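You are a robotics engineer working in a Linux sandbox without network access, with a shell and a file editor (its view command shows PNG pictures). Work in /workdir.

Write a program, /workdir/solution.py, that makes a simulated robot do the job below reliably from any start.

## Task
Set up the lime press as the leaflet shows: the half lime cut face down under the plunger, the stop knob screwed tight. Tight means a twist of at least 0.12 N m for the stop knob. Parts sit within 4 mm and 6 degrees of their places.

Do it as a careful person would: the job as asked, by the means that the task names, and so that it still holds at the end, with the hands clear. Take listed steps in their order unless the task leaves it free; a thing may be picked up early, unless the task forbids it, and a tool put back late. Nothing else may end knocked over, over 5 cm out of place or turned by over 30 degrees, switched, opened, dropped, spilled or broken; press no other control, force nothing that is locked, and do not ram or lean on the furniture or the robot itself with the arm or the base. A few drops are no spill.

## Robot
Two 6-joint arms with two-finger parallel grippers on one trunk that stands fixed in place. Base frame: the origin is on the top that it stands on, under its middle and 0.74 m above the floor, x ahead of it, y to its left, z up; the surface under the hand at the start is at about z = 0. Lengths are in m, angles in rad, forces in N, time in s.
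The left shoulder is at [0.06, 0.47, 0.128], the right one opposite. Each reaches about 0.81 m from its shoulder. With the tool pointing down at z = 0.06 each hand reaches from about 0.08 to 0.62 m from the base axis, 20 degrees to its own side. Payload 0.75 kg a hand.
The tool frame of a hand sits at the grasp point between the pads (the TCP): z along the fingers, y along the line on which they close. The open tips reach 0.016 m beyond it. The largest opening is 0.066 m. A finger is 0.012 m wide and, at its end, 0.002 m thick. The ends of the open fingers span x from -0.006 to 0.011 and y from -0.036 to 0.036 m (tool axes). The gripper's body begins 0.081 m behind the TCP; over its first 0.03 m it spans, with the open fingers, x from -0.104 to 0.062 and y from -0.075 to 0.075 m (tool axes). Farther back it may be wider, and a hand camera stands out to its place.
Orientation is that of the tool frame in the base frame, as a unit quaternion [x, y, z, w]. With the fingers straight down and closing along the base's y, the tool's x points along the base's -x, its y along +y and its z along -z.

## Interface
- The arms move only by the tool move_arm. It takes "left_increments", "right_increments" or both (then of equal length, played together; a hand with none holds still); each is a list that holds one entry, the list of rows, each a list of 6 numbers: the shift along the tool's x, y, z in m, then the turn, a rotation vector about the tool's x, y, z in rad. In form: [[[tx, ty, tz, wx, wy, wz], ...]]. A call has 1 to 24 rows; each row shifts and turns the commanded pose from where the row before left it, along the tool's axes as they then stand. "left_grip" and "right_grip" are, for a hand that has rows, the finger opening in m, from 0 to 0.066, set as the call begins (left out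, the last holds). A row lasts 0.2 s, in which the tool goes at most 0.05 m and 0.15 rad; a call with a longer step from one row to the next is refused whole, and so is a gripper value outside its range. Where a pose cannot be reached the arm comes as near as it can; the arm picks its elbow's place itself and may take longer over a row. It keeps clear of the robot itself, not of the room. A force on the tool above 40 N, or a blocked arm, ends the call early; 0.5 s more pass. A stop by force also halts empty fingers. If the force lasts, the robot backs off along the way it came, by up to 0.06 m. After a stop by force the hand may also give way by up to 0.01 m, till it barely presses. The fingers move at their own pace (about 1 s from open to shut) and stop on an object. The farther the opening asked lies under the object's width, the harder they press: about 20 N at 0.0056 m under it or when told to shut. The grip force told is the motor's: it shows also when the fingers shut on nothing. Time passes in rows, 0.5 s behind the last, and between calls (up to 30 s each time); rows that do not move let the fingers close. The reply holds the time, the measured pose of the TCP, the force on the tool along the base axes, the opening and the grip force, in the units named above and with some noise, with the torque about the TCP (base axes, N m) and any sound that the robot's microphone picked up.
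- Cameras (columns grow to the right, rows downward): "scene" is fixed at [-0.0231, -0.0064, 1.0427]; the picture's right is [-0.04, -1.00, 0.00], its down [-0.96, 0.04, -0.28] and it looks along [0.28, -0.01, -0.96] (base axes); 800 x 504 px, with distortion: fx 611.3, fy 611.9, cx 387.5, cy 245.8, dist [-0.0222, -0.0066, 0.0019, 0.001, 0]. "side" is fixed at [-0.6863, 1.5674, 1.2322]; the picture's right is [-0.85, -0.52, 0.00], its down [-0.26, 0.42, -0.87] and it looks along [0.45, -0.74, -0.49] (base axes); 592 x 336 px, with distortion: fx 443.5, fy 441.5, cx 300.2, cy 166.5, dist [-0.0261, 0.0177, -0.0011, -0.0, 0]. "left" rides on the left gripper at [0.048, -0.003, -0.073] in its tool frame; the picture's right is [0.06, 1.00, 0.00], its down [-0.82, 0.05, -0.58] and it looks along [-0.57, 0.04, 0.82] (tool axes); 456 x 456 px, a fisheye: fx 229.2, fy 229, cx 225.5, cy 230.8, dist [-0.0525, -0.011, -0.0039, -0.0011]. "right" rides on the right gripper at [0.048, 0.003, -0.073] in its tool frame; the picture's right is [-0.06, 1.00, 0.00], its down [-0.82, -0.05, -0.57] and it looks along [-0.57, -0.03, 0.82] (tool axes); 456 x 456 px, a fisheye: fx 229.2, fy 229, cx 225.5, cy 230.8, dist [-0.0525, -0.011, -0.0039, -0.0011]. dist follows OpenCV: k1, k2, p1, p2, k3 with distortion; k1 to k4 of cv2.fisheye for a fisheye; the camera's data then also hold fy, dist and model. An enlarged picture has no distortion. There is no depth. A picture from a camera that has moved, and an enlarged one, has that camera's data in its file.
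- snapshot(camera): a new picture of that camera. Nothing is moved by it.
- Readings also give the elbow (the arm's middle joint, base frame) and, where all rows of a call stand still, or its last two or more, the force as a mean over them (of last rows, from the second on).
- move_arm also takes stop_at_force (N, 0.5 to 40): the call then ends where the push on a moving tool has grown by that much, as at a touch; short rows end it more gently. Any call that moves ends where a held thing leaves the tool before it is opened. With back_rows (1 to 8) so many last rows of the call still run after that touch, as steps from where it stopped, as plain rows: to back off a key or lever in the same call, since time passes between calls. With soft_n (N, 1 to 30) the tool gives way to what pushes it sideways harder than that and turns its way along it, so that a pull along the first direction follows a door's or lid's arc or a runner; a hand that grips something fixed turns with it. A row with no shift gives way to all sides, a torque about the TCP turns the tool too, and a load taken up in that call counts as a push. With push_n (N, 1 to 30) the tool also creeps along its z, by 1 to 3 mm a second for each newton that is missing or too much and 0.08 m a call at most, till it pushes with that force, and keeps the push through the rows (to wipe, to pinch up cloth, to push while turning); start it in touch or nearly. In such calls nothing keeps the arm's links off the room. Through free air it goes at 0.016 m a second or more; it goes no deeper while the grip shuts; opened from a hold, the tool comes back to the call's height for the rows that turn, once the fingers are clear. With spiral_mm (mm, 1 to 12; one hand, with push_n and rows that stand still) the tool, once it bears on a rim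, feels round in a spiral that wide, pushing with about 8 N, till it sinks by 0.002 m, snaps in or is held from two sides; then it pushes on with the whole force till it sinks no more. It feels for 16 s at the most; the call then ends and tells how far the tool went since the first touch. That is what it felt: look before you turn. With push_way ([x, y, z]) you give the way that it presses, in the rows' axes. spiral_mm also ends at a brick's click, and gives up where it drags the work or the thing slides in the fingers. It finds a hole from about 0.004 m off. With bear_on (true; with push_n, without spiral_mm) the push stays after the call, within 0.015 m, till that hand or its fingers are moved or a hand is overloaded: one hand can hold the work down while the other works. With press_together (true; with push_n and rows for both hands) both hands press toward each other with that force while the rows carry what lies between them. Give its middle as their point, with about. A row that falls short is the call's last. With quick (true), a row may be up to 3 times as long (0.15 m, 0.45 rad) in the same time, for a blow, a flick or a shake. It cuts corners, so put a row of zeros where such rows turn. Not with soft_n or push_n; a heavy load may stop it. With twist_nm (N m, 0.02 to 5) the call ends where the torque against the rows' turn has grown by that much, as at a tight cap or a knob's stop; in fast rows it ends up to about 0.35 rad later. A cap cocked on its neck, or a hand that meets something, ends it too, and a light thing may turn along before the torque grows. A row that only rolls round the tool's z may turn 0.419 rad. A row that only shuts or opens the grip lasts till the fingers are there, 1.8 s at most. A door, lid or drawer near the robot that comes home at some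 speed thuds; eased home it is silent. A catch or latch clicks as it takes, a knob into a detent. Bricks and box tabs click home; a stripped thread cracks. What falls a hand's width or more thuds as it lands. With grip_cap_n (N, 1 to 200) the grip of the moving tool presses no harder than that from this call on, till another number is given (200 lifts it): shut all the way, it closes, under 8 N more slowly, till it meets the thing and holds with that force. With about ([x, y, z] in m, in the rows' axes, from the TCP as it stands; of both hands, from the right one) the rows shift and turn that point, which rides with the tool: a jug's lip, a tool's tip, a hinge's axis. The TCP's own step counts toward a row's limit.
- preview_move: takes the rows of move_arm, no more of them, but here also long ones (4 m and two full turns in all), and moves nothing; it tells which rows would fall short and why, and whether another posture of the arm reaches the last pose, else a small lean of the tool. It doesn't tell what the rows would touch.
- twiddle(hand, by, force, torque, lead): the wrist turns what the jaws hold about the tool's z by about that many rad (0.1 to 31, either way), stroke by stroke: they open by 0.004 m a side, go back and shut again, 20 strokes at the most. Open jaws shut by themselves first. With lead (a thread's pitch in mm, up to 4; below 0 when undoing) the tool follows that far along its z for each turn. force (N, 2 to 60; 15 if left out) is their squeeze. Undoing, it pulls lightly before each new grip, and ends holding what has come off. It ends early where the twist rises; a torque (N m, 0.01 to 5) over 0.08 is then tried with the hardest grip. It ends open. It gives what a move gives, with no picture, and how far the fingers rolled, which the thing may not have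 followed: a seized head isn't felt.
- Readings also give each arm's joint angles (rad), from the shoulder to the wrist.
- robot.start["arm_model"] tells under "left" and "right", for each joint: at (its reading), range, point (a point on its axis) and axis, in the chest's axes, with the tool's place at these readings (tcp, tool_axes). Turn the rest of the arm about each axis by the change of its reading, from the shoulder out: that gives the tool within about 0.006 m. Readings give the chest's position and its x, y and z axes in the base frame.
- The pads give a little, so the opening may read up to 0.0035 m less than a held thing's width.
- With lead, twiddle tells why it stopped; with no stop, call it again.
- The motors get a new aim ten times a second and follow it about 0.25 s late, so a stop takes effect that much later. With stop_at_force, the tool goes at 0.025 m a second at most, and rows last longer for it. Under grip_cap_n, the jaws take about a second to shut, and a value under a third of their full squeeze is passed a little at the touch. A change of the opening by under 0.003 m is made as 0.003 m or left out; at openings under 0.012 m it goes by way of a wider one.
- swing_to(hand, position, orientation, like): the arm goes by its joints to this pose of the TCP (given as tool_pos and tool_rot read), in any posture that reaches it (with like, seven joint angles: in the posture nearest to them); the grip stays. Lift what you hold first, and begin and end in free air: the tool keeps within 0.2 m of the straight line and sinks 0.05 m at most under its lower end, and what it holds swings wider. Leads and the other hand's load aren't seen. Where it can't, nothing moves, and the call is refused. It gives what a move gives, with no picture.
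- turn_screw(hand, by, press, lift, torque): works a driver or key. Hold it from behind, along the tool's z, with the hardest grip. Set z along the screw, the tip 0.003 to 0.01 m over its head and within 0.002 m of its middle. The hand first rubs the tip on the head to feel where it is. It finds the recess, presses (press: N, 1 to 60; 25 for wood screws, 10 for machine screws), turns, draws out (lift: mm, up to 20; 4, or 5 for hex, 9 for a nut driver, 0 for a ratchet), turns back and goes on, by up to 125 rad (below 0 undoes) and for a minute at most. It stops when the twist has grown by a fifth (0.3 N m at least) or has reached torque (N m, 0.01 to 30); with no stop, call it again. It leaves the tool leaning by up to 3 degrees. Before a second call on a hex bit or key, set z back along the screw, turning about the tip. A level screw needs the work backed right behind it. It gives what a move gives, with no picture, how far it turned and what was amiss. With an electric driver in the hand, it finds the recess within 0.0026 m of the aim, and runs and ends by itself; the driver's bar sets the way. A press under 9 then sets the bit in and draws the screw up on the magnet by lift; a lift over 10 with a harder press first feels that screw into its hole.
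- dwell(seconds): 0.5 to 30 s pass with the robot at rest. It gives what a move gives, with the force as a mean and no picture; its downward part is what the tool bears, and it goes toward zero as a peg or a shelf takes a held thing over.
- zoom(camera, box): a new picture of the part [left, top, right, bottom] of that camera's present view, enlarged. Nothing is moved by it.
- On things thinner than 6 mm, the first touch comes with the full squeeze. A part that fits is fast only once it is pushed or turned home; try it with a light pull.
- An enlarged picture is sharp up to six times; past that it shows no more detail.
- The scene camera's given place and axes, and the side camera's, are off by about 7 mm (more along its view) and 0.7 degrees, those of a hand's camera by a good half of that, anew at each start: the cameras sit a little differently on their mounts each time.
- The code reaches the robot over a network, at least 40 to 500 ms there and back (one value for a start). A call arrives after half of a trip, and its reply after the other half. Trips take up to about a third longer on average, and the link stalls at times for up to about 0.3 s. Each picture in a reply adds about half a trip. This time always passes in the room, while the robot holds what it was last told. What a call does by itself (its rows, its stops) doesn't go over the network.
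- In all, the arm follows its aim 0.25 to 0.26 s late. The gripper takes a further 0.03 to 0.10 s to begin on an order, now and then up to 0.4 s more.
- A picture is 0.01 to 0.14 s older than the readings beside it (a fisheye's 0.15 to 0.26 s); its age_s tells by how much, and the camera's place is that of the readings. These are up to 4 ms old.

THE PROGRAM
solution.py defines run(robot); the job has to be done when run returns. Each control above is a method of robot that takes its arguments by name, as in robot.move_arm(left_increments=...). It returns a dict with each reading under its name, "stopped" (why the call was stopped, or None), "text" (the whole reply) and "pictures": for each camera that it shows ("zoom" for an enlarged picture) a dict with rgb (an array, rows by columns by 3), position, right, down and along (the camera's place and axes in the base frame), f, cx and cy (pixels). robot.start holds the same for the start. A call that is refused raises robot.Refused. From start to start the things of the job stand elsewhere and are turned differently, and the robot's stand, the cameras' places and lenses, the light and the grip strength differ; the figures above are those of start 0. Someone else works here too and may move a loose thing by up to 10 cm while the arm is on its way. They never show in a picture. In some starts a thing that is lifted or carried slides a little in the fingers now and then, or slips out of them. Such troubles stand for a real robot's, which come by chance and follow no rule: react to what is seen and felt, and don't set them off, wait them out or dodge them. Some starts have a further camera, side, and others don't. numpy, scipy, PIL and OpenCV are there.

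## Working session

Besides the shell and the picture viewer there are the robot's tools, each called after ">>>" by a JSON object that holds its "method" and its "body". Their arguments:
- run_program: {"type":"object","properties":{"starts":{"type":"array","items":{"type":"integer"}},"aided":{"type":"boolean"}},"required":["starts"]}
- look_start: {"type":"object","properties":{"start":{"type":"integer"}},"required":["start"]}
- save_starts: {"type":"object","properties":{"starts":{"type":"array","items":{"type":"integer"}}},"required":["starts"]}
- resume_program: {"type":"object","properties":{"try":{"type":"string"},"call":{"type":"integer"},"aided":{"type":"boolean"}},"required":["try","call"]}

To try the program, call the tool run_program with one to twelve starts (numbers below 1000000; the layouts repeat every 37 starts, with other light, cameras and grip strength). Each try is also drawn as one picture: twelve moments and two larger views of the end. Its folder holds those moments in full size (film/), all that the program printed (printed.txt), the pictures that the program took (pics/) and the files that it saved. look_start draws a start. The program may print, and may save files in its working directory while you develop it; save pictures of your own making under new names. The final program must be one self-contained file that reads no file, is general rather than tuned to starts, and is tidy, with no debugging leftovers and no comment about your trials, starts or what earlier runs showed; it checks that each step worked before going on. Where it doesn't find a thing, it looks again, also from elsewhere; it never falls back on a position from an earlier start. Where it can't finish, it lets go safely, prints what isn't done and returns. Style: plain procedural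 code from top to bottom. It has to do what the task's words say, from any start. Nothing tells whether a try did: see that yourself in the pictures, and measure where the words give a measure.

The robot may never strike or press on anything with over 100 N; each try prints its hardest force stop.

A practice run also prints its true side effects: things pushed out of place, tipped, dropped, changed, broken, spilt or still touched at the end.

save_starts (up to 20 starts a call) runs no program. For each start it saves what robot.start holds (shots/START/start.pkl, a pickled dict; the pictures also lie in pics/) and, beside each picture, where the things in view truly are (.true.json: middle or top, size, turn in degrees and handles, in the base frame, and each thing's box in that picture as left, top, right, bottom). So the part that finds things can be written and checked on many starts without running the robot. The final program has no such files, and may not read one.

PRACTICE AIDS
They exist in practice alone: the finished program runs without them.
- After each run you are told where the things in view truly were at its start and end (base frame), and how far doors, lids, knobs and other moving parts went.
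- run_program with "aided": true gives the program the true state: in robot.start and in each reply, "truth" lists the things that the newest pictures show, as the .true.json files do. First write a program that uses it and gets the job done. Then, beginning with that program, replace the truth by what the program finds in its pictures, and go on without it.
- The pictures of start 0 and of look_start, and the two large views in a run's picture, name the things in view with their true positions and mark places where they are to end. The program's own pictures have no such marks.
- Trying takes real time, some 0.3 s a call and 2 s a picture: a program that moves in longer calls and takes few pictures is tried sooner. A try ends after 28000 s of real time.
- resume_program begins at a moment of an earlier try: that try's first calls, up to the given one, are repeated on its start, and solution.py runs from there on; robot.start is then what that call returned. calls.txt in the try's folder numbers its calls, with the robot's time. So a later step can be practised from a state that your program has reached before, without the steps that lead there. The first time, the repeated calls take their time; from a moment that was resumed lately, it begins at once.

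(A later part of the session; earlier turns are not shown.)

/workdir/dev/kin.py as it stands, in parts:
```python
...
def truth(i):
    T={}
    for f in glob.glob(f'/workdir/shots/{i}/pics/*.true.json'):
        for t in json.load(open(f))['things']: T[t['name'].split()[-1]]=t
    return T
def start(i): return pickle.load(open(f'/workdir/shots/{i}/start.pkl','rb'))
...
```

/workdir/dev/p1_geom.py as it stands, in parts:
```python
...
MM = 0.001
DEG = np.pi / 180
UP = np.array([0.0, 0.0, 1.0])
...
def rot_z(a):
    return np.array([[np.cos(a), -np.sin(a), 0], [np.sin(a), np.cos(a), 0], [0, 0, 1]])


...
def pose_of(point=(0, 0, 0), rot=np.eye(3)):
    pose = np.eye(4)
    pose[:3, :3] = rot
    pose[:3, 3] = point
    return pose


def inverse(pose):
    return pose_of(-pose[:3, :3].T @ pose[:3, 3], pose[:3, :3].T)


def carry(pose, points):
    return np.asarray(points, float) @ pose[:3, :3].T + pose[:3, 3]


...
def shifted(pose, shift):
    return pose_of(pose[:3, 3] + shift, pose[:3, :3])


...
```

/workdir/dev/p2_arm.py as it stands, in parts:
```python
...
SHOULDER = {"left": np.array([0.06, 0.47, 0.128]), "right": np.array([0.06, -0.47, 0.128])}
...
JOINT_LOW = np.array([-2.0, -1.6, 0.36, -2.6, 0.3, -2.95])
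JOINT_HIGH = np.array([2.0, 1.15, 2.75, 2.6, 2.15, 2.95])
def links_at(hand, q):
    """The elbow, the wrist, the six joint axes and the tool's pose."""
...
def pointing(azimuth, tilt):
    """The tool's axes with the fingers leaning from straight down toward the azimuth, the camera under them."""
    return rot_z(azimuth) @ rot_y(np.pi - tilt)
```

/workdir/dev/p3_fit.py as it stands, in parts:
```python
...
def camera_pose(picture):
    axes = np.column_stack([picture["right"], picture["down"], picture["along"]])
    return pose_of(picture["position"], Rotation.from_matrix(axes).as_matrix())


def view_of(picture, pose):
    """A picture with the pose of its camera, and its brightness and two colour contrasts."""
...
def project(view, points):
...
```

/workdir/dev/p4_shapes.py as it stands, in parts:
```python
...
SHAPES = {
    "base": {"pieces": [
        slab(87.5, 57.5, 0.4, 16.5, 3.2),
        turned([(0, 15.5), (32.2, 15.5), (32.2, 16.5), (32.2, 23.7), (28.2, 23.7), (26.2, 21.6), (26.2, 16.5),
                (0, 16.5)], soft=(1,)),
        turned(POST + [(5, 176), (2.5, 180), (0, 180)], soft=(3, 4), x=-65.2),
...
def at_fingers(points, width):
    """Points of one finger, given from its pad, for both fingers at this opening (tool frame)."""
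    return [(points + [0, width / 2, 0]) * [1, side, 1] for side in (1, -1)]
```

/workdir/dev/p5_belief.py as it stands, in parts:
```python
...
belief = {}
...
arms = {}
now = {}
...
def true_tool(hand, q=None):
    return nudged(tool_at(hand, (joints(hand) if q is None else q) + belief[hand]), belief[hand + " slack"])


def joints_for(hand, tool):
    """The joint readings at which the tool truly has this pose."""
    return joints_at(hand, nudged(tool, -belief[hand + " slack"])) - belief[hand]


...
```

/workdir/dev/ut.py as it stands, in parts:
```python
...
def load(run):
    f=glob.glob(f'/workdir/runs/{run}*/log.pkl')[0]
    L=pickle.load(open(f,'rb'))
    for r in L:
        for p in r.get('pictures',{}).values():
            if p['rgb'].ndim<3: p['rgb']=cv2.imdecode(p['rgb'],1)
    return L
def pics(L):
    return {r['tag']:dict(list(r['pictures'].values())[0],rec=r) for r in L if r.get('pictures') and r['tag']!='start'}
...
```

```bash
cd /workdir/dev; cat p5_belief.py p6_move.py; echo ------; cat ut.py vt.py kin.py x_data.py col.py
```

```text
# ---------------------------------------------------------------- what is known: one Kalman filter
# It holds each arm's joint offsets, the slack that these leave at the hand, the scene camera and the things.

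BLOCKS = ["left", "left slack", "right", "right slack", "scene"] + list(SHAPES)
SLACK = doubt_of(1.2 * MM, 0.3 * DEG)
ON_TABLE = doubt_of((8 * MM, 8 * MM, 0.1 * MM), (0.03 * DEG, 0.03 * DEG, 4 * DEG))
belief = {}
spread = np.zeros((6 * len(BLOCKS), 6 * len(BLOCKS)))
arms = {}
now = {}


def block(name):
    return slice(6 * BLOCKS.index(name), 6 * BLOCKS.index(name) + 6)


def believe(name, value, doubt):
    """Starts anew with one block."""
    belief[name] = value
    spread[block(name), :] = spread[:, block(name)] = 0
    spread[block(name), block(name)] = doubt


def loosen(name, doubt):
    spread[block(name), block(name)] += doubt


def forget_slack(hand, distance):
    """The slack changes as the arm moves on."""
    kept, name = np.exp(-distance / 0.25), hand + " slack"
    belief[name] *= kept
    spread[block(name), :] *= kept
    spread[:, block(name)] *= kept
    loosen(name, (1 - kept**2) * SLACK)


def learn(links, step, before, after):
    """Takes in that links @ state is off by step, and is now known with the doubt after instead of before."""
    gain = spread @ links.T @ np.linalg.inv(before)
    spread[:] += gain @ (after - before) @ gain.T
    for name, value in belief.items():
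        change = gain[block(name)] @ step
        belief[name] = nudged(value, change) if value.ndim == 2 else value + change


def joints(hand):
    """The joint readings, made finer with the reading of the tool's place."""
    q = np.array(now["reading"][hand + "_joint angles"])[[0, 1, 3, 4, 5, 6]] * READ_SIGNS[hand]
    miss = now["reading"][hand + "_tool_pos"] - tool_at(hand, q)[:3, 3]
    return q + np.linalg.pinv(jacobian(hand, q)[:3]) @ miss


def true_tool(hand, q=None):
    return nudged(tool_at(hand, (joints(hand) if q is None else q) + belief[hand]), belief[hand + " slack"])


def joints_for(hand, tool):
    """The joint readings at which the tool truly has this pose."""
    return joints_at(hand, nudged(tool, -belief[hand + " slack"])) - belief[hand]


def opening(hand):
    return now["reading"][hand + "_gripper_width"]


def true_camera(camera):
    return belief["scene"] if camera == "scene" else true_tool(camera) @ arms[camera]["mount"]


def links_of(camera, name):
    """How the state moves a thing as this camera sees it."""
    pivot = belief["scene"] if camera == "scene" else true_tool(camera)
    lever = -np.eye(6)
    lever[:3, 3:] = np.cross(pivot[:3, 3] - belief[name][:3, 3], np.eye(3))
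    links = np.zeros((6, len(spread)))
    links[:, block(name)] = np.eye(6)
    if camera == "scene":
        links[:, block("scene")] = lever
    else:
        links[:, block(camera)] = lever @ jacobian(camera, joints(camera) + belief[camera])
        links[:, block(camera + " slack")] = lever
    return links


def begin(robot):
    """Sets up the filter, and finds where each hand's camera sits from the fingers in its first picture."""
    now.clear()
    belief.clear()
    now.update(robot=robot, reading=robot.start, room=[], placed=[])
    believe("scene", camera_pose(robot.start["pictures"]["scene"]), doubt_of((5 * MM, 5 * MM, 9 * MM), 0.6 * DEG))
    offsets = np.diag([0.8, 1.2, 1.8, 4.5, 1.8, 4.0]) * DEG
    offsets[0, 3] = -0.39 * offsets[3, 3]
    for hand in SHOULDER:
        believe(hand, np.zeros(6), offsets @ offsets.T)
        believe(hand + " slack", np.zeros(6), SLACK)
        picture = robot.start["pictures"].get(hand) or robot.snapshot(camera=hand)["pictures"][hand]
        mount = inverse(true_tool(hand)) @ camera_pose(picture)
        fingers = {"lines": np.concatenate(at_fingers(FINGER_EDGES, opening(hand))), "faint": 0.05}
        seen = fit([view_of(picture, mount)], fingers, np.eye(4), doubt_of(5 * MM, 0.3 * DEG), 30)[0]
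        arms[hand] = {"mount": inverse(seen) @ mount, "command": joints(hand), "trim": np.zeros(6), "held": None}


# ---------------------------------------------------------------- moving

def friction_band(hand, q):
    """How far each joint's command has to lead before it turns backward, and forward."""
    reach = np.linalg.norm((links_at(hand, q)[1] - SHOULDER[hand])[:2])
    return -np.array([3.5, 2 + 52 * reach, 14, 2, 4, 2.5]) / 1000, np.array([3.5, 0, 0, 2, 4, 2.5]) / 1000


def steps_between(hand, a, b, pace):
    """Joint angles from a (left out) to b, at most pace apart at the tool."""
    way = gap(tool_at(hand, b), tool_at(hand, a))
    count = int(max(np.linalg.norm(way[:3]), 0.3 * np.linalg.norm(b - a), 0.3 * np.linalg.norm(way[3:])) / pace) + 1
    return list(np.linspace(a, b, count + 1)[1:])


def send(hand, commands, **options):
    """Plays joint commands as rows. Gives whether they ran to the end."""
    arm = arms[hand]
    poses = [tool_at(hand, q) for q in [arm["command"]] + commands]
    steps = [inverse(a) @ b for a, b in zip(poses, poses[1:])]
    rows = [np.r_[step[:3, 3], vector_of(step[:3, :3])].tolist() for step in steps] + [[0.0] * 6]
    arm["command"] = (commands or [arm["command"]])[-1]
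    for first in range(0, len(rows), 24):
        now["reading"] = now["robot"].move_arm(**{hand + "_increments": [rows[first:first + 24]]}, **options)
        if now["reading"]["stopped"]:
            break
    astray = gap(tool_at(hand, arm["command"]), tool_at(hand, joints(hand)))
    if now["reading"]["stopped"] or np.linalg.norm(astray[:3]) > 0.045 or np.linalg.norm(astray[3:]) > 0.12:
        arm.update(command=joints(hand), trim=np.zeros(6))
        return False
    return True


def follow(hand, path, touching=False, **options):
    """Moves through joint readings, leading each joint by its friction, and learns from where it comes to rest."""
    arm, start = arms[hand], joints(hand)
    lead, commands = arm["command"] - start, []
    for before, q in zip([start] + path, path):
        back, forth = friction_band(hand, q) + arm["trim"]
        lead = np.clip(lead + 12 * (q - before), back, forth)
        commands.append(q + lead)
    through = send(hand, commands, **options)
    end = joints(hand)
    forget_slack(hand, 0.3 * np.linalg.norm(end - start))
    if through and not touching:
        lag, last_way = arm["command"] - end, path[-1] - ([start] + path)[-2]
        sliding = (np.abs(end - start) > 0.004) & (np.abs(last_way) > 0.002) & ((end - start) * last_way > 0)
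        arm["trim"] += np.where(sliding, 0.7 * (lag - np.where(last_way > 0, forth, back)),
                                lag - np.clip(lag, back, forth))
    return through


def straight(hand, start, goal, pace):
    """Joint readings along the straight way between two tool poses."""
    way = gap(goal, start)
    count = int(max(np.linalg.norm(way[:3]), 0.3 * np.linalg.norm(way[3:])) / pace) + 1
    return [joints_for(hand, nudged(start, way * (i + 1) / count)) for i in range(count)]


def glide(hand, goal, pace=8 * MM, **options):
    return follow(hand, straight(hand, true_tool(hand), goal, pace), **options)


def settle(hand, goal, within=0.8 * MM, pace=8 * MM):
    """Glides to a pose and corrects until the tool rests there."""
    for _ in range(7):
        miss = gap(goal, true_tool(hand))
        if np.linalg.norm(miss[:3]) < within and np.linalg.norm(miss[3:]) < 14 * within:
            return True
        if not glide(hand, goal, pace):
            break
    return False


def set_fingers(hand, width, force=200):
    send(hand, [arms[hand]["command"]] * 6, grip_cap_n=force, **{hand + "_grip": float(np.clip(width, 0, 0.066))})


def park(hand):
    """Lifts the hand and takes it to its own side, where it hides nothing."""
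    tool = true_tool(hand)
    glide(hand, shifted(tool, max(0.29 - tool[2, 3], 0.01) * UP), 20 * MM)
    side = np.sign(SHOULDER[hand][1])
    glide(hand, pose_of((0.27, 0.43 * side, 0.35), pointing(-20 * DEG * side, 0)), 25 * MM)
------
import pickle, cv2, numpy as np, glob
np.set_printoptions(precision=4, suppress=True, linewidth=200)
def load(run):
    f=glob.glob(f'/workdir/runs/{run}*/log.pkl')[0]
    L=pickle.load(open(f,'rb'))
    for r in L:
        for p in r.get('pictures',{}).values():
            if p['rgb'].ndim<3: p['rgb']=cv2.imdecode(p['rgb'],1)
    return L
def pics(L):
    return {r['tag']:dict(list(r['pictures'].values())[0],rec=r) for r in L if r.get('pictures') and r['tag']!='start'}
def sheet(ims,cols,name='a',labels=None,scale=1):
    ims=[cv2.resize(i,None,fx=scale,fy=scale,interpolation=cv2.INTER_AREA if scale<1 else cv2.INTER_CUBIC) if scale!=1 else i for i in ims]
    h=max(i.shape[0] for i in ims); w=max(i.shape[1] for i in ims)
    rows=-(-len(ims)//cols); out=np.zeros((rows*h,cols*w,3),np.uint8)
    for k,i in enumerate(ims):
        y,x=k//cols*h,k%cols*w; out[y:y+i.shape[0],x:x+i.shape[1]]=i[...,::-1]
        if labels: cv2.putText(out,str(labels[k]),(x+3,y+14),0,0.5,(255,0,255),1)
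    cv2.imwrite(f'/workdir/pics/{name}.png',out)
def scatter(x,y,col,title='',size=(300,260)):
    im=np.full((size[1],size[0],3),255,np.uint8); x=np.asarray(x,float); y=np.asarray(y,float)
    x0,x1=min(x.min(),0),max(x.max(),0); y0,y1=min(y.min(),0),max(y.max(),0)
    X=lambda v:int(35+(v-x0)/(x1-x0+1e-9)*(size[0]-45)); Y=lambda v:int(size[1]-20-(v-y0)/(y1-y0+1e-9)*(size[1]-45))
    cv2.line(im,(X(x0),Y(0)),(X(x1),Y(0)),(180,180,180)); cv2.line(im,(X(0),Y(y0)),(X(0),Y(y1)),(180,180,180))
    for a,b,c in zip(x,y,col): cv2.circle(im,(X(a),Y(b)),2,(255,0,0) if c else (0,0,255),-1)
    for t,p in ((title,(60,12)),('%.1f'%y1,(0,Y(y1)+4)),('%.1f'%y0,(0,Y(y0))),('%.1f'%x0,(30,size[1]-4)),('%.1f'%x1,(size[0]-35,size[1]-4))): cv2.putText(im,t,p,0,0.4,(0,0,0))
    return im
from ut import *
exec(open('/workdir/dev/p1_geom.py').read()); exec(open('/workdir/dev/p3_fit.py').read())
def draw(view,shape,pose,img=None,col=(255,0,0),scale=1):
    img=(cv2.resize(view['rgb'],None,fx=scale,fy=scale,interpolation=cv2.INTER_CUBIC) if img is None else img).copy()
    px,n,_=trace(view,shape,pose)
    for p in px: cv2.circle(img,tuple(np.round(((p+0.5)*scale-0.5)*8).astype(int)),6,col,-1,cv2.LINE_AA,3)
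    return img
def true_pose(rec,name):
    for t in rec['truth']:
        if t['name'].split()[-1]==name:
            return pose_of(np.array(t['centre'])-[0,0,t['size'][2]/2],rot_z(np.radians(t['yaw'])))
def tool_pose(r,h): return pose_of(r[h+'_tool_pos'],Rotation.from_quat(r[h+'_tool_rot']).as_matrix())
def rough_fingers(view,tool,w=0.066):
    for s in (1,-1):
        P=np.array([[x,s*(w/2/MM+y),z] for x,y,z in [(-7,-1,17),(7,-1,17),(-7,3,17),(7,3,17),(28,0,-50),(-28,0,-50),(28,25,-50),(-28,25,-50)]])*MM
        cover(view,carry(tool,P),2.5*MM)
exec(open('/workdir/dev/p4_shapes.py').read())
import numpy as np, pickle, json, glob
from scipy.spatial.transform import Rotation as Rot
def truth(i):
    T={}
    for f in glob.glob(f'/workdir/shots/{i}/pics/*.true.json'):
        for t in json.load(open(f))['things']: T[t['name'].split()[-1]]=t
    return T
def start(i): return pickle.load(open(f'/workdir/shots/{i}/start.pkl','rb'))
def fk_model(m,q):
    R=np.eye(3); t=np.zeros(3)
    for j in range(7):
        a=np.array(m['axis'][j]); p=np.array(m['point'][j])
        Rj=Rot.from_rotvec(a*(q[j]-m['at'][j])).as_matrix()
        t=t+R@(p-Rj@p); R=R@Rj
    return R@np.array(m['tcp'])+t+[0,0,0.128], R@np.array(m['tool_axes']).T
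if __name__=='__main__':
    np.set_printoptions(precision=4,suppress=True,linewidth=200)
    for i in (0,11,5):
        s=start(i)
        for h in ('left','right'):
            m=s['arm_model'][h]
            p,R=fk_model(m,np.zeros(7)); print(h,p,R.ravel())
            P=np.array(m['point']); print([np.linalg.norm(P[b]-P[a]).round(4) for a,b in ((1,3),(3,5),(5,6))], np.linalg.norm(P[5]-m['tcp']))
            for j in (0,1,3,4,5,6):
                q=np.zeros(7); q[j]=0.01
                if i==0: print('   ',j,Rot.from_matrix(fk_model(m,q)[1]@R.T).as_rotvec()/0.01)
    for i in range(37):
        T=truth(i); b=np.array(T['base']['centre'][:2]); a=np.radians(T['base']['yaw']); u=np.array([np.cos(a),np.sin(a)])
        L=np.array([.06,.47]); Rr=np.array([.06,-.47])
        def rel(S):
            d=b-S; ang=(np.degrees(np.arctan2(d[1],d[0]))-T['base']['yaw'])%180-90
            return f"{np.linalg.norm(d):.3f} +{np.linalg.norm(d+.065*u):.3f} -{np.linalg.norm(d-.065*u):.3f} off{ang:4.0f}"
        print(i,'R',rel(Rr),'| L',rel(L),'| left start',start(i)['left_tool_pos'][1]<0.3,'| parts from R',*[f"{np.linalg.norm(np.array(T[k]['centre'][:2])-Rr):.2f}" for k in 'glass collar strainer lime bar knob'.split()])
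import pickle
np.set_printoptions(precision=4, suppress=True, linewidth=200)
def run(robot):
    begin(robot)
    LOG=[robot.start]
    for hand in ("left","right"):
        park(hand); print(hand, now["reading"]["time"], now["reading"]["stopped"], true_tool(hand)[:3,3])
    for c in ("scene","right"):
        r=robot.snapshot(camera=c); r=dict(r,at={k:v for k,v in now["reading"].items()},tag=c); LOG.append(r)
    LOG[0]=dict(LOG[0],tag='start')
    pickle.dump(LOG,open("log.pkl","wb"))
from vt import *
from kin import start,truth
XS=np.arange(0.72,0.02,-0.002); YS=np.arange(0.32,-0.72,-0.002)
def ortho(v,z):
    G=np.stack(np.broadcast_arrays(XS[:,None],YS[None],z+0*XS[:,None]),-1)
    px=project(v,G).astype(np.float32); return cv2.remap(v['rgb'],px[...,0],px[...,1],cv2.INTER_LINEAR)
def feats(im):
    L=np.log(cv2.GaussianBlur(im.astype(np.float32),(0,0),1)+8)
    return np.dstack([L[...,1]-L[...,0],L[...,1]-L[...,2],L[...,1]])
ims=[]; ims2=[]; ims3=[]
for i in range(12):
    p=pics(load('013_start%d/'%i))['scene']; v=view_of(p,camera_pose(p)); im=ortho(v,0.02); F=feats(im)
    ref=np.median(F[90:300,60:420].reshape(-1,3),0); F=F-ref
    ims.append(im); ims2.append(np.clip(F[...,:1].repeat(3,2)*700+60,0,255).astype(np.uint8)); ims3.append(np.clip(F[...,1:2].repeat(3,2)*300+128,0,255).astype(np.uint8))
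sheet(ims,4,'a',scale=0.85); sheet(ims2,4,'b',scale=0.85); sheet(ims3,4,'c',scale=0.85)
```

```bash
cd /workdir/dev; python3 - <<'E'
s=open('ut.py').read()
s=s.replace("f=glob.glob(f'/workdir/runs/{run}*/log.pkl')[0]","f=(glob.glob(f'/workdir/runs/{run}/log.pkl')+glob.glob(f'/workdir/runs/{run}*/log.pkl'))[0]")
open('ut.py','w').write(s)
s=open('col.py').read().replace("'013_start%d/'","'013_start%d'"); open('col.py','w').write(s)
E
python3 col.py && ls -la /workdir/pics/
```

```text
total 12016
drwxr-xr-x 2 agent agent    4096 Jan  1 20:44 .
drwxr-xr-x 7 agent agent    4096 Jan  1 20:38 ..
-rw-r--r-- 1 agent agent 2071543 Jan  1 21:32 a.png
-rw-r--r-- 1 agent agent 1727888 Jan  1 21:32 b.png
-rw-r--r-- 1 agent agent 1384001 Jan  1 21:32 c.png
-rw-r--r-- 1 agent agent 3444051 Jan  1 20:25 m0.png
-rw-r--r-- 1 agent agent 3662024 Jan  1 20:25 m6.png
```

View /workdir/pics/a.png

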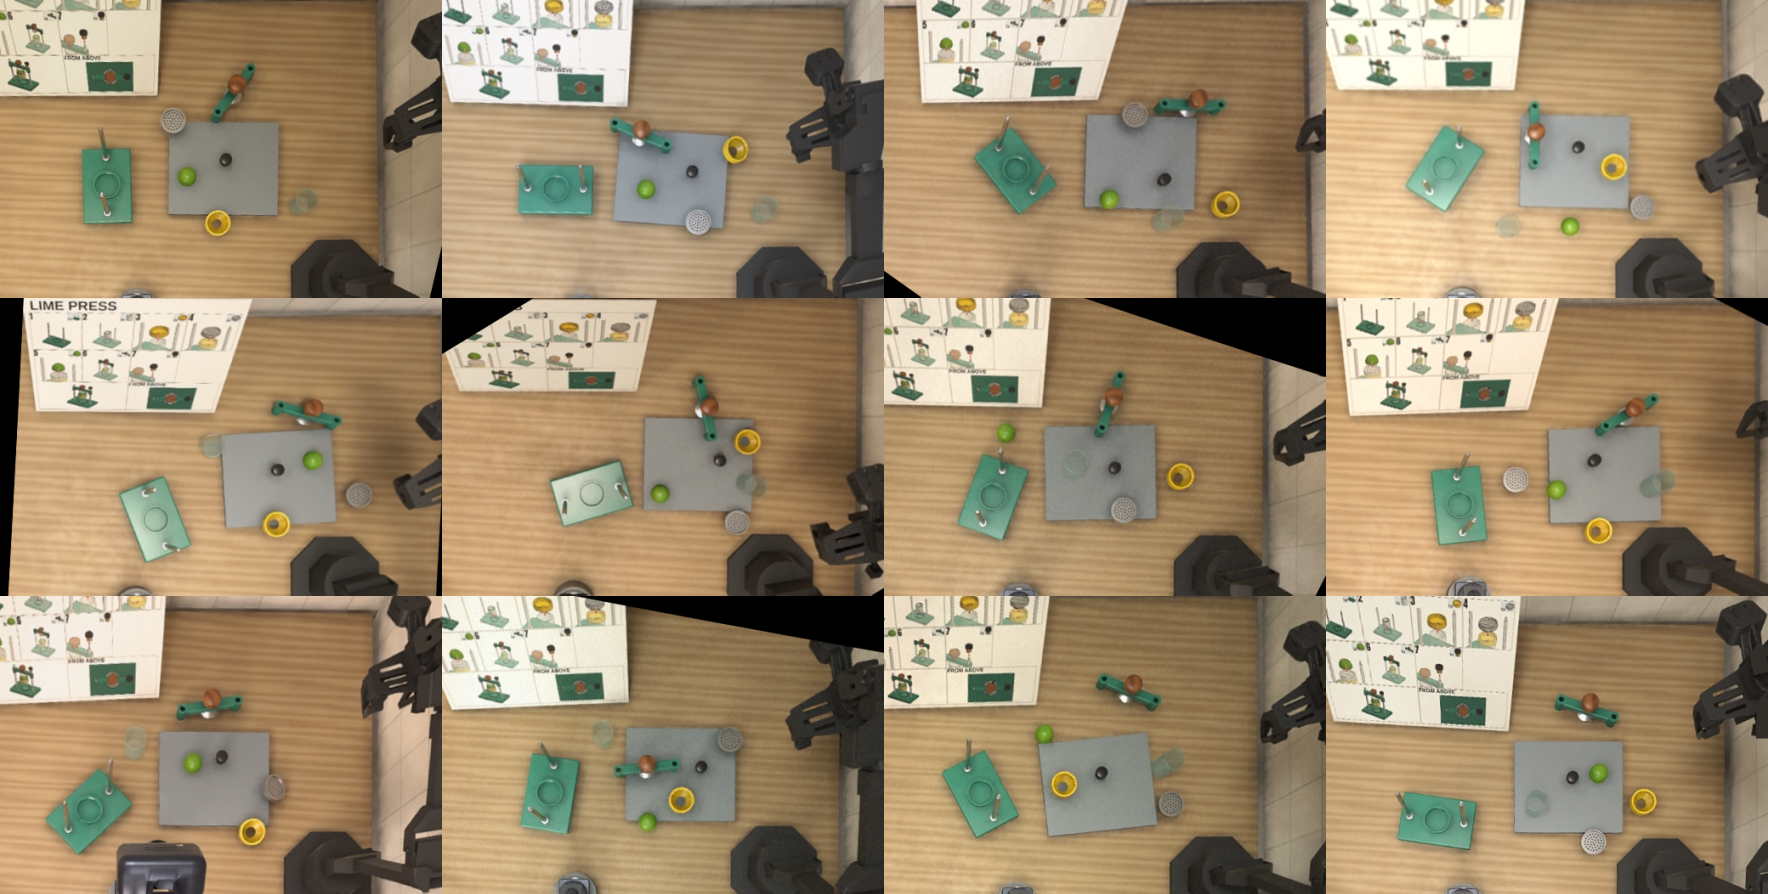

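View /workdir/pics/b.png

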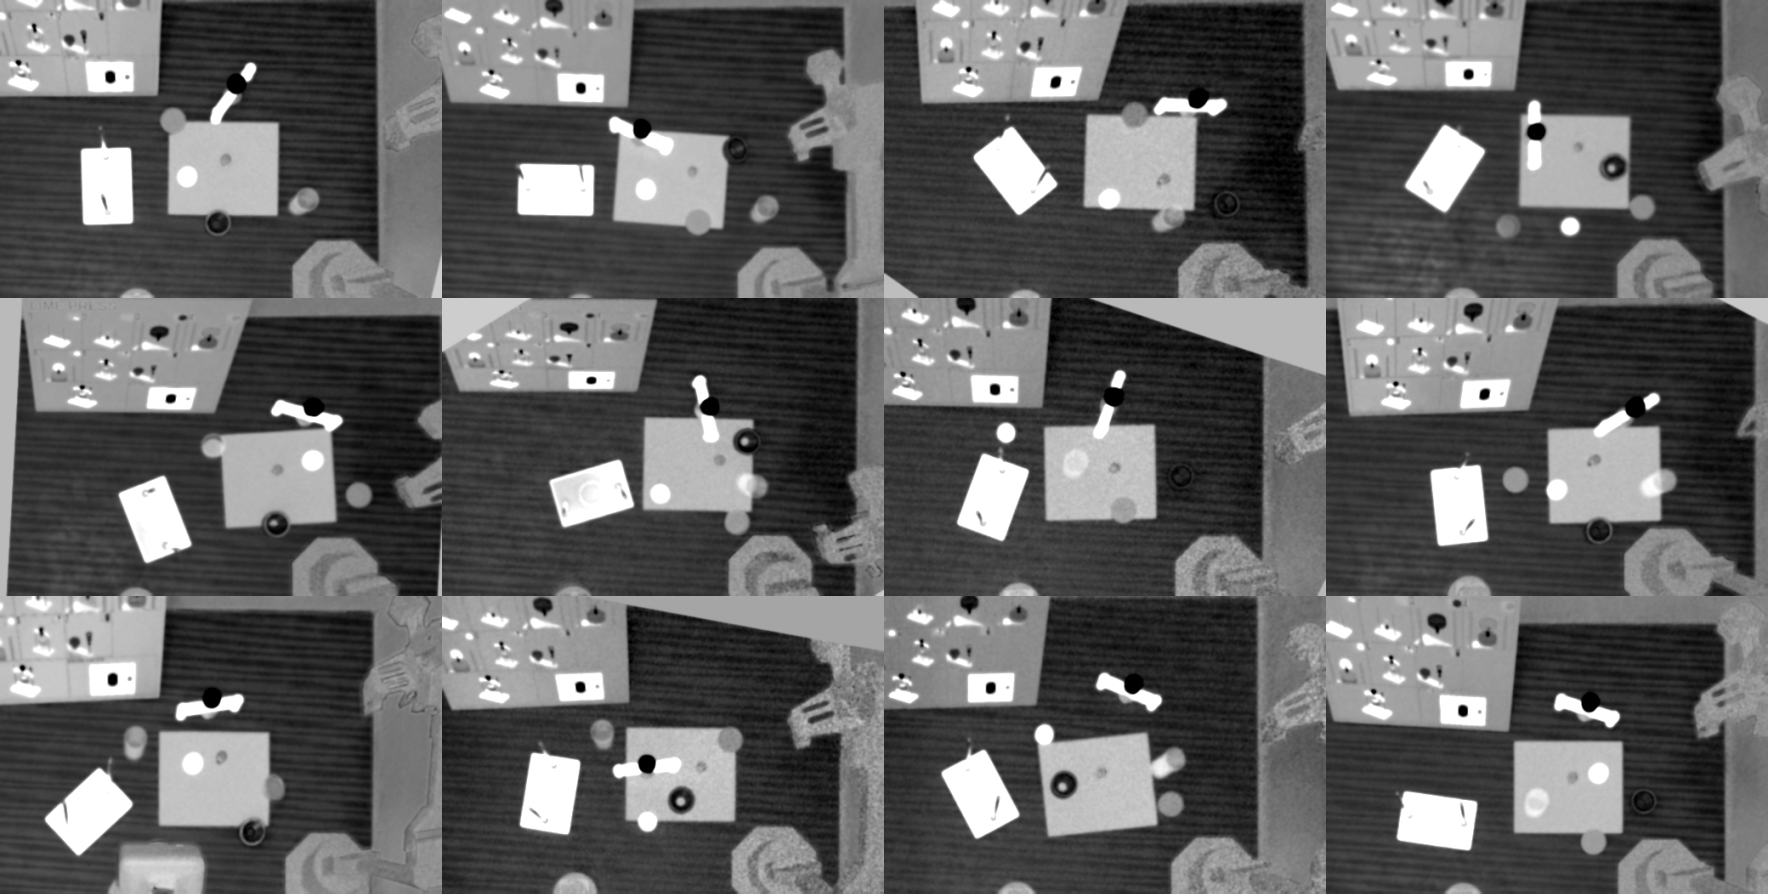

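```bash
cd /workdir/dev; cat > col2.py <<'E'
from vt import *
from kin import start,truth
import json
XS=np.arange(0.72,0.02,-0.002); YS=np.arange(0.32,-0.72,-0.002)
def ortho(v,z):
    G=np.stack(np.broadcast_arrays(XS[:,None],YS[None],z+0*XS[:,None]),-1)
    px=project(v,G).astype(np.float32); return cv2.remap(v['rgb'],px[...,0],px[...,1],cv2.INTER_LINEAR)
def feats(im):
    L=np.log(cv2.GaussianBlur(im.astype(np.float32),(0,0),1)+8)
    return np.dstack([L[...,1]-L[...,0],L[...,1]-L[...,2],L[...,1]])
R={}
for i in range(37):
    p=pics(load('013_start%d'%i))['scene'] if i<12 else start(i)['pictures']['scene']
    v=view_of(p,camera_pose(p)); T=truth(i)
    F=feats(ortho(v,0.0)); ref=np.median(F[90:300,60:420].reshape(-1,3),0); R.setdefault('wood',[]).append(ref)
    for n,t in T.items():
        if n not in SHAPES: continue
        c=np.array(t['centre']); z={'base':0.016}.get(n,c[2]+t['size'][2]*0.3); r={'base':0.05,'board':0.1,'knob':0.008,'bar':0.012,'lime':0.014}.get(n,0.02)
        F=feats(ortho(v,z))-ref; m=np.hypot(XS[:,None]-c[0],YS[None]-c[1])<r
        R.setdefault(n,[]).append(np.median(F[m],0))
for n,v in R.items():
    v=np.array(v); print(n,len(v)); 
    for k in range(3): print('   ','abl'[k],np.percentile(v[:12,k],[0,50,100]).round(2),np.percentile(v[:,k],[0,10,25,50,75,90,100]).round(2))
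print(truth(0).keys(), truth(0)['leaflet'] if 'leaflet' in truth(0) else '')
E
python3 col2.py
```

```text
wood 37
    a [-0.22 -0.18 -0.14] [-0.24 -0.21 -0.2  -0.17 -0.14 -0.1  -0.06]
    b [0.22 0.3  0.36] [0.18 0.21 0.25 0.3  0.31 0.33 0.37]
    l [4.92 4.99 5.19] [4.75 4.9  4.92 5.01 5.1  5.14 5.19]
base 37
    a [0.28 0.66 0.77] [0.28 0.38 0.55 0.65 0.71 0.74 0.77]
    b [-0.19 -0.12 -0.1 ] [-0.19 -0.14 -0.11 -0.1  -0.08 -0.05  0.02]
    l [-0.12  0.    0.25] [-0.28 -0.06 -0.02  0.02  0.1   0.15  0.25]
glass 37
    a [0.08 0.13 0.26] [0.01 0.07 0.1  0.13 0.18 0.22 0.26]
    b [-0.23 -0.09 -0.01] [-0.24 -0.21 -0.14 -0.09 -0.06 -0.02  0.02]
    l [-0.22 -0.07  0.06] [-0.25 -0.18 -0.09 -0.03  0.06  0.1   0.29]
collar 37
    a [-0.05 -0.04  0.03] [-0.14 -0.1  -0.07 -0.04 -0.03 -0.02  0.09]
    b [0.38 0.64 0.78] [0.23 0.49 0.58 0.66 0.76 0.82 0.94]
    l [-0.19 -0.05  0.11] [-0.57 -0.2  -0.07 -0.04  0.03  0.09  0.19]
strainer 37
    a [0.09 0.12 0.14] [0.   0.04 0.09 0.11 0.13 0.14 0.18]
    b [-0.24 -0.21 -0.17] [-0.29 -0.24 -0.23 -0.2  -0.17 -0.12 -0.05]
    l [-0.22 -0.09  0.12] [-0.24 -0.22 -0.16 -0.02  0.15  0.41  0.54]
lime 37
    a [0.11 0.4  0.44] [0.01 0.16 0.31 0.37 0.4  0.42 0.44]
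    b [-0.23  0.63  0.77] [-0.23  0.22  0.62  0.69  0.77  0.81  0.86]
    l [-0.13 -0.02  0.12] [-0.2  -0.08 -0.03  0.    0.1   0.15  0.24]
bar 37
    a [-0.28 -0.26  0.23] [-0.35 -0.32 -0.27 -0.23 -0.11  0.05  0.23]
    b [-0.13  0.17  0.22] [-0.13 -0.07  0.04  0.13  0.2   0.23  0.28]
    l [-0.61 -0.43 -0.19] [-0.66 -0.58 -0.5  -0.4  -0.31 -0.23 -0.19]
knob 37
    a [0.11 0.14 0.2 ] [0.04 0.06 0.11 0.14 0.16 0.19 0.2 ]
    b [-0.28 -0.24 -0.21] [-0.28 -0.26 -0.25 -0.23 -0.21 -0.16 -0.1 ]
    l [-1.02 -0.78 -0.07] [-1.02 -0.95 -0.78 -0.51 -0.15 -0.09 -0.04]
board 37
    a [0.17 0.19 0.19] [0.07 0.1  0.16 0.18 0.19 0.19 0.19]
    b [-0.28 -0.26 -0.23] [-0.28 -0.27 -0.26 -0.25 -0.23 -0.17 -0.13]
    l [-0.04  0.01  0.05] [-0.04 -0.02  0.    0.03  0.09  0.12  0.15]
dict_keys(['base', 'glass', 'collar', 'strainer', 'lime', 'bar', 'knob', 'board', 'leaflet']) {'name': 'lime press leaflet', 'centre': [0.607, 0.156, 0.133], 'size': [0.42, 0.193, 0.265], 'yaw': -90.0, 'tilt': 0, 'foot_top_z': [0.0, 0.265], 'box': [88, 241, 409, 429]}
```

```bash
cd /workdir/dev; cat > p7_room.py <<'E'


# ---------------------------------------------------------------- keeping clear

# Upright solids in mm: x of the middle, half lengths in x and y, a radius round these, and the height.
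BODIES = {
    "base": [(0, 87.5, 57.5, 0, 16.5), (0, 0, 0, 32.2, 23.7), (-65.2, 0, 0, 5, 180), (65.2, 0, 0, 5, 183)],
    "board": [(0, 130, 110, 0, 10)],
    "glass": [(0, 0, 0, 26, 60)],
    "collar": [(0, 0, 0, 29, 22)],
    "strainer": [(0, 0, 0, 29, 18)],
    "lime": [(0, 0, 0, 22.5, 25.5)],
    "bar": [(0, 65, 0, 12, 29.4), (0, 0, 0, 20, 64)],
    "knob": [(0, 0, 0, 14, 28)],
}
TABLE_AND_ROBOT = [(pose_of((0, 0, -0.1)), (0, 2000, 2000, 0, 100)), (np.eye(4), (0, 0, 0, 70, 1200))] + [
    (pose_of(at * [1, 1, 0]), body) for at in SHOULDER.values() for body in ((0, 0, 0, 112, 25), (0, 0, 0, 75, 180))]


def tapered(near, far, spacing=9):
    """Points on the faces of a box between two rectangles, each given as z, x from, x to, y from, y to in mm."""
    ends = np.array([near, far], float)
    sizes = np.abs([ends[:, 2] - ends[:, 1], ends[:, 4] - ends[:, 3], ends[::-1, 0] - ends[:, 0]]).max(axis=1)
    grid = np.stack(np.meshgrid(*[np.linspace(0, 1, int(size / spacing) + 2) for size in sizes]), -1).reshape(-1, 3)
    u, v, w = grid[((grid == 0) | (grid == 1)).any(axis=1)].T
    z, x0, x1, y0, y1 = (ends[0] + w[:, None] * (ends[1] - ends[0])).T
    return np.c_[x0 + u * (x1 - x0), y0 + v * (y1 - y0), z] * MM


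FINGER_SKIN = np.concatenate([tapered((16, -6, 6, 0, 2.5), (-4, -13, 13, 1, 9), 5),
                              tapered((-4, -13, 13, 1, 9), (-45, -27, 28, 4, 23)),
                              tapered((-45, -28, 29, 0, 23), (-81, -21, 21, 0, 23), 12)])
HAND_SKIN = np.concatenate([tapered((-79, -21, 21, -75, 75), (-106, -34, 34, -75, 75)),
                            tapered((-68, 42, 62, -10, 10), (-93, 20, 64, -10, 10)),
                            tapered((-92, -108, -30, -23, 23), (-147, -108, -30, -23, 23), 12),
                            tapered((-100, -35, 35, -35, 35), (-135, -35, 35, -35, 35), 12),
                            tapered((-135, -45, 45, -45, 45), (-235, -45, 45, -45, 45), 14)])


def solids(leaving_out=()):
    """The known things and the room, as rows for distances()."""
    held = [arm["held"][0] for arm in arms.values() if arm["held"]]
    things = [(belief[name], body) for name in BODIES for body in BODIES[name]
              if name in belief and name not in leaving_out and name not in held]
    things += TABLE_AND_ROBOT + now["room"]
    frames = [inverse(pose @ pose_of(np.array([body[0], 0, body[4] / 2]) * MM))[:3] for pose, body in things]
    return np.array(frames, np.float32), (np.array([body[1:] for _, body in things]) * MM).astype(np.float32)


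def distances(things, points):
    """From each solid to each point."""
    frames, sizes = things
    x, y, z = np.abs(frames[:, :, :3] @ points.T.astype(np.float32) + frames[:, :, 3:]).transpose(1, 0, 2)
    x, y, z = x - sizes[:, :1], y - sizes[:, 1:2], z - sizes[:, 3:] / 2
    out = np.sqrt(np.maximum(x, 0)**2 + np.maximum(y, 0)**2) + np.minimum(np.maximum(x, y), 0) - sizes[:, 2:3]
    return np.sqrt(np.maximum(out, 0)**2 + np.maximum(z, 0)**2) + np.minimum(np.maximum(out, z), 0)


def skin_of(name):
    """Points round the solids of a thing, in its own frame."""
    ways = np.array([(np.cos(a), np.sin(a)) for a in np.arange(0.5, 16) * np.pi / 8])
    return np.array([(x + half_x * reach * np.sign(u) + radius * u, half_y * np.sign(v) + radius * v, z)
                     for x, half_x, half_y, radius, top in BODIES[name] for u, v in ways
                     for z in np.linspace(0, top, 3) for reach in ((0.4, 0.7, 1) if half_x else (1,))]) * MM


def hand_skin(width, held=None):
    return np.concatenate([HAND_SKIN] + at_fingers(FINGER_SKIN, width)
                          + ([carry(held[1], skin_of(held[0]))] if held else []))


def clearances(hand, q, skin, things):
    """The room between the arm and each solid, beyond an allowance that grows away from the fingertips."""
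    elbow, wrist, _, _ = links_at(hand, q + belief[hand])
    points = np.concatenate([carry(true_tool(hand, q), skin), np.linspace(wrist, elbow, 10)])
    allowance = np.r_[0.04 * np.linalg.norm(skin - 15 * MM * UP, axis=1), np.full(10, 50 * MM)]
    return (distances(things, points) - allowance).min(axis=1)


def joint_room(q):
    return np.minimum(q - JOINT_LOW, JOINT_HIGH - q)


def awkwardness(hand, tools, skin, things):
    """About 1 for each solid or joint limit that leaves no room at one of these poses; far more for a collision."""
    postures = [joints_for(hand, tool) for tool in tools]
    limits = np.min([joint_room(q) for q in postures], axis=0)
    if limits.min() < 0:
        return 1e6
    room = np.min([clearances(hand, q, skin, things) for q in postures], axis=0)
    return np.exp(-limits / 0.08).sum() + np.exp(-room / (4 * MM)).sum() + 0.3 * np.exp(-room / (15 * MM)).sum()
E
cat > plan0.py <<'E'
from ut import *
import time,sys
for f in sorted(glob.glob('/workdir/dev/p[0-9]*_*.py')): exec(open(f).read())
from kin import truth
def setup(i):
    T=truth(i); belief.clear(); now.update(room=[])
    for h in SHOULDER: belief[h]=np.zeros(6); belief[h+' slack']=np.zeros(6); arms[h]={'held':None}
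    for n in BODIES:
        t=T[n]; belief[n]=pose_of(np.array(t['centre'])-[0,0,t['size'][2]/2],rot_z(np.radians(t['yaw'])))
        if t['tilt']>1: belief[n][2,3]=0.01
    l=T['leaflet']; now['room']=[(pose_of(l['centre'][:2]+[0]),(0,97,210,0,265)),(pose_of((0.3,belief['board'][1,3]-0.36-0.1,0)),(0,1000,100,0,1000))]
GH={'glass':42,'collar':9,'strainer':10,'lime':4.5,'bar':44,'knob':11}
W={'glass':52,'collar':58,'strainer':58,'lime':45,'bar':40,'knob':28}
SEAT={'glass':16.5,'collar':69.5,'strainer':84.3,'lime':100,'bar':122.5}
RISE={'glass':20,'collar':20,'strainer':20,'lime':20,'bar':70}
def grip(name,az,tilt):
    rot=pointing(az,tilt); return pose_of(GH[name]*MM*UP-rot@[0.007*np.sin(tilt),0,0.015],rot)
if __name__=='__main__':
  for i in range(37):
    setup(i); out=''
    for n in ('glass','lime','bar'):
        skin=hand_skin(min(66,W[n]+10)*MM); things=solids(list(GH))
        for h in ('right','left'):
            best=(1e9,)
            for tilt in range(0,56,5):
                for az in range(0,360,6):
                    t=belief['base']@pose_of(SEAT[n]*MM*UP)@grip(n,az*DEG,tilt*DEG)
                    c=awkwardness(h,[t,shifted(t,RISE[n]*MM*UP)],skin,things)
                    if c<best[0]: best=(c,tilt,az)
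            out+=' | %s %s %5.1f t%2d a%3d'%(n[0],h[0],min(best[0],999),best[1],best[2])
    print(i,out,flush=True)
E
time python3 plan0.py
```

```text
0  | g r   0.3 t55 a276 | g l   0.3 t55 a 90 | l r   0.2 t55 a276 | l l   0.2 t55 a 84 | b r   0.1 t40 a270 | b l   0.0 t10 a180
1  | g r   0.5 t45 a270 | g l   0.5 t45 a270 | l r   0.3 t10 a330 | l l   0.2 t 5 a330 | b r   0.0 t30 a  0 | b l   0.0 t10 a180Traceback (most recent call last):
  File "/workdir/dev/plan0.py", line 20, in <module>
    setup(i); out=''
    ~~~~~^^^
  File "/workdir/dev/plan0.py", line 11, in setup
    l=T['leaflet']; now['room']=[(pose_of(l['centre'][:2]+[0]),(0,97,210,0,265)),(pose_of((0.3,belief['board'][1,3]-0.36-0.1,0)),(0,1000,100,0,1000))]
      ~^^^^^^^^^^^
KeyError: 'leaflet'

real	0m5.996s
user	0m5.624s
sys	0m0.482s
```

```bash
cd /workdir/dev; sed -i "s/l=T\['leaflet'\];/l=T.get('leaflet') or {'centre':list(belief['board'][:2,3]+[0.23,0.3])};/" plan0.py; time python3 plan0.py
```

```text
0  | g r   0.3 t55 a276 | g l   0.3 t55 a 90 | l r   0.2 t55 a276 | l l   0.2 t55 a 84 | b r   0.1 t40 a270 | b l   0.0 t10 a180
1  | g r   0.5 t45 a270 | g l   0.5 t45 a270 | l r   0.3 t10 a330 | l l   0.2 t 5 a330 | b r   0.0 t30 a  0 | b l   0.0 t10 a180
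2  | g r   0.8 t55 a 72 | g l   0.7 t55 a282 | l r   0.2 t 5 a 30 | l l   0.2 t 5 a210 | b r   0.0 t25 a  0 | b l   0.1 t20 a210
3  | g r   0.9 t55 a 72 | g l   0.5 t55 a282 | l r   0.3 t10 a150 | l l   0.2 t 5 a330 | b r   0.1 t35 a 90 | b l   0.0 t15 a  0
4  | g r   0.3 t55 a 90 | g l   0.9 t 0 a324 | l r   0.2 t55 a 90 | l l   0.2 t 5 a210 | b r   0.0 t 0 a  0 | b l   0.1 t25 a204
5  | g r   0.4 t55 a282 | g l   0.9 t 0 a324 | l r   0.2 t 5 a330 | l l   0.2 t 5 a210 | b r   0.0 t10 a  0 | b l   0.0 t20 a180
6  | g r   0.9 t 0 a324 | g l   0.3 t55 a270 | l r   0.3 t10 a150 | l l   0.2 t55 a270 | b r   0.1 t35 a 90 | b l   0.0 t10 a  0
7  | g r   0.3 t55 a276 | g l   0.5 t55 a 78 | l r   0.2 t55 a276 | l l   0.2 t 5 a150 | b r   0.1 t10 a192 | b l   0.0 t 5 a180
8  | g r   2.1 t35 a108 | g l   0.3 t55 a270 | l r   0.3 t10 a150 | l l   0.2 t55 a270 | b r   0.1 t30 a162 | b l   0.0 t 5 a  0
9  | g r   0.6 t55 a282 | g l   0.3 t55 a 90 | l r   0.2 t 5 a210 | l l   0.2 t55 a 90 | b r   0.1 t35 a270 | b l   0.0 t 5 a180
10  | g r   0.3 t55 a270 | g l   0.9 t 0 a 36 | l r   0.2 t55 a270 | l l   0.2 t 5 a 30 | b r   0.1 t55 a270 | b l   0.0 t 0 a180
11  | g r   0.8 t45 a264 | g l   0.7 t40 a270 | l r   0.2 t 5 a210 | l l   0.2 t 5 a 30 | b r   0.1 t20 a180 | b l   0.0 t10 a  0
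12  | g r   0.9 t 0 a324 | g l   0.3 t55 a 96 | l r   0.2 t 5 a330 | l l   0.2 t55 a 96 | b r   0.0 t25 a  0 | b l   0.0 t 5 a180
13  | g r   0.8 t40 a270 | g l   0.4 t55 a 84 | l r   0.2 t 5 a210 | l l   0.2 t 5 a 30 | b r   0.0 t15 a180 | b l   0.0 t15 a  0
14  | g r   0.9 t 0 a 36 | g l   0.9 t 0 a324 | l r   0.2 t 5 a 30 | l l   0.2 t 5 a330 | b r   0.0 t15 a180 | b l   0.0 t15 a  0
15  | g r   0.5 t55 a102 | g l   0.3 t55 a270 | l r   0.2 t 5 a 30 | l l   0.2 t55 a270 | b r   0.1 t20 a 30 | b l   0.0 t10 a  0
16  | g r   0.3 t55 a276 | g l   0.9 t 0 a324 | l r   0.2 t 5 a330 | l l   0.2 t 5 a150 | b r   0.0 t10 a  0 | b l   0.0 t20 a180
17  | g r   0.7 t45 a264 | g l   0.5 t45 a270 | l r   0.3 t 5 a210 | l l   0.3 t 5 a 30 | b r   0.1 t20 a198 | b l   0.0 t20 a  0
18  | g r   0.9 t 0 a 36 | g l   0.9 t 0 a 36 | l r   0.2 t 5 a150 | l l   0.2 t 5 a 30 | b r   0.0 t25 a180 | b l   0.0 t10 a  0
19  | g r   0.5 t55 a282 | g l   0.3 t55 a 90 | l r   0.2 t 5 a210 | l l   0.2 t55 a 90 | b r   0.1 t25 a198 | b l   0.0 t20 a180
20  | g r   1.1 t 0 a 36 | g l   0.4 t55 a264 | l r   0.3 t10 a150 | l l   0.2 t55 a264 | b r   0.3 t30 a138 | b l   0.1 t 0 a  0
21  | g r   0.7 t45 a 84 | g l   0.9 t 0 a324 | l r   0.2 t 5 a 30 | l l   0.2 t 5 a150 | b r   0.0 t10 a  0 | b l   0.0 t20 a180
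22  | g r   0.4 t55 a 96 | g l   0.3 t55 a270 | l r   0.2 t 5 a 30 | l l   0.2 t55 a270 | b r   0.1 t25 a 12 | b l   0.0 t15 a  0
23  | g r   0.5 t45 a 90 | g l   0.3 t55 a276 | l r   0.3 t45 a 90 | l l   0.2 t 5 a330 | b r   0.1 t35 a 96 | b l   0.0 t10 a  0
24  | g r   0.3 t55 a 90 | g l   0.9 t 0 a324 | l r   0.2 t55 a 84 | l l   0.2 t 0 a330 | b r   0.0 t 5 a  0 | b l   0.0 t15 a180
25  | g r   0.5 t50 a264 | g l   0.4 t50 a270 | l r   0.3 t 5 a210 | l l   0.2 t 5 a 30 | b r   0.1 t20 a192 | b l   0.0 t10 a  0
26  | g r   0.4 t55 a 96 | g l   0.9 t 0 a324 | l r   0.2 t 5 a 30 | l l   0.2 t 5 a330 | b r   0.0 t10 a180 | b l   0.0 t20 a  0
27  | g r   1.0 t 0 a 36 | g l   0.4 t55 a276 | l r   0.3 t10 a210 | l l   0.3 t 5 a210 | b r   0.1 t30 a180 | b l   0.1 t 5 a354
28  | g r   0.9 t 0 a 36 | g l   0.9 t 0 a324 | l r   0.2 t 5 a330 | l l   0.2 t 5 a330 | b r   0.0 t15 a  0 | b l   0.0 t15 a180
29  | g r   1.6 t30 a264 | g l   0.4 t50 a 96 | l r   0.3 t10 a330 | l l   0.2 t 5 a150 | b r   0.1 t35 a  0 | b l   0.0 t 5 a180
30  | g r   2.6 t25 a276 | g l   0.9 t 0 a324 | l r   0.3 t10 a330 | l l   0.2 t 5 a150 | b r   0.1 t30 a  0 | b l   0.0 t 5 a180
31  | g r   0.3 t55 a 90 | g l   0.5 t55 a264 | l r   0.2 t55 a 84 | l l   0.2 t 5 a330 | b r   0.1 t10 a 12 | b l   0.0 t15 a180
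32  | g r   0.3 t55 a 90 | g l   0.6 t55 a282 | l r   0.2 t55 a 90 | l l   0.2 t 5 a330 | b r   0.0 t15 a  0 | b l   0.0 t20 a186
33  | g r   0.3 t55 a270 | g l   0.5 t55 a 84 | l r   0.2 t55 a270 | l l   0.2 t 5 a150 | b r   0.1 t10 a192 | b l   0.0 t20 a  0
34  | g r   0.7 t45 a 96 | g l   0.5 t55 a 78 | l r   0.4 t15 a156 | l l   0.2 t 5 a 30 | b r   0.1 t35 a180 | b l   0.0 t10 a  0
35  | g r   0.7 t40 a 90 | g l   0.4 t55 a 78 | l r   0.4 t15 a156 | l l   0.2 t 5 a 30 | b r   0.1 t30 a180 | b l   0.0 t10 a  0
36  | g r   0.3 t55 a 84 | g l   0.5 t55 a282 | l r   0.2 t55 a 84 | l l   0.2 t 5 a330 | b r   0.1 t30 a  6 | b l   0.0 t 5 a180
real	2m5.161s
user	1m44.784s
sys	0m20.554s
```

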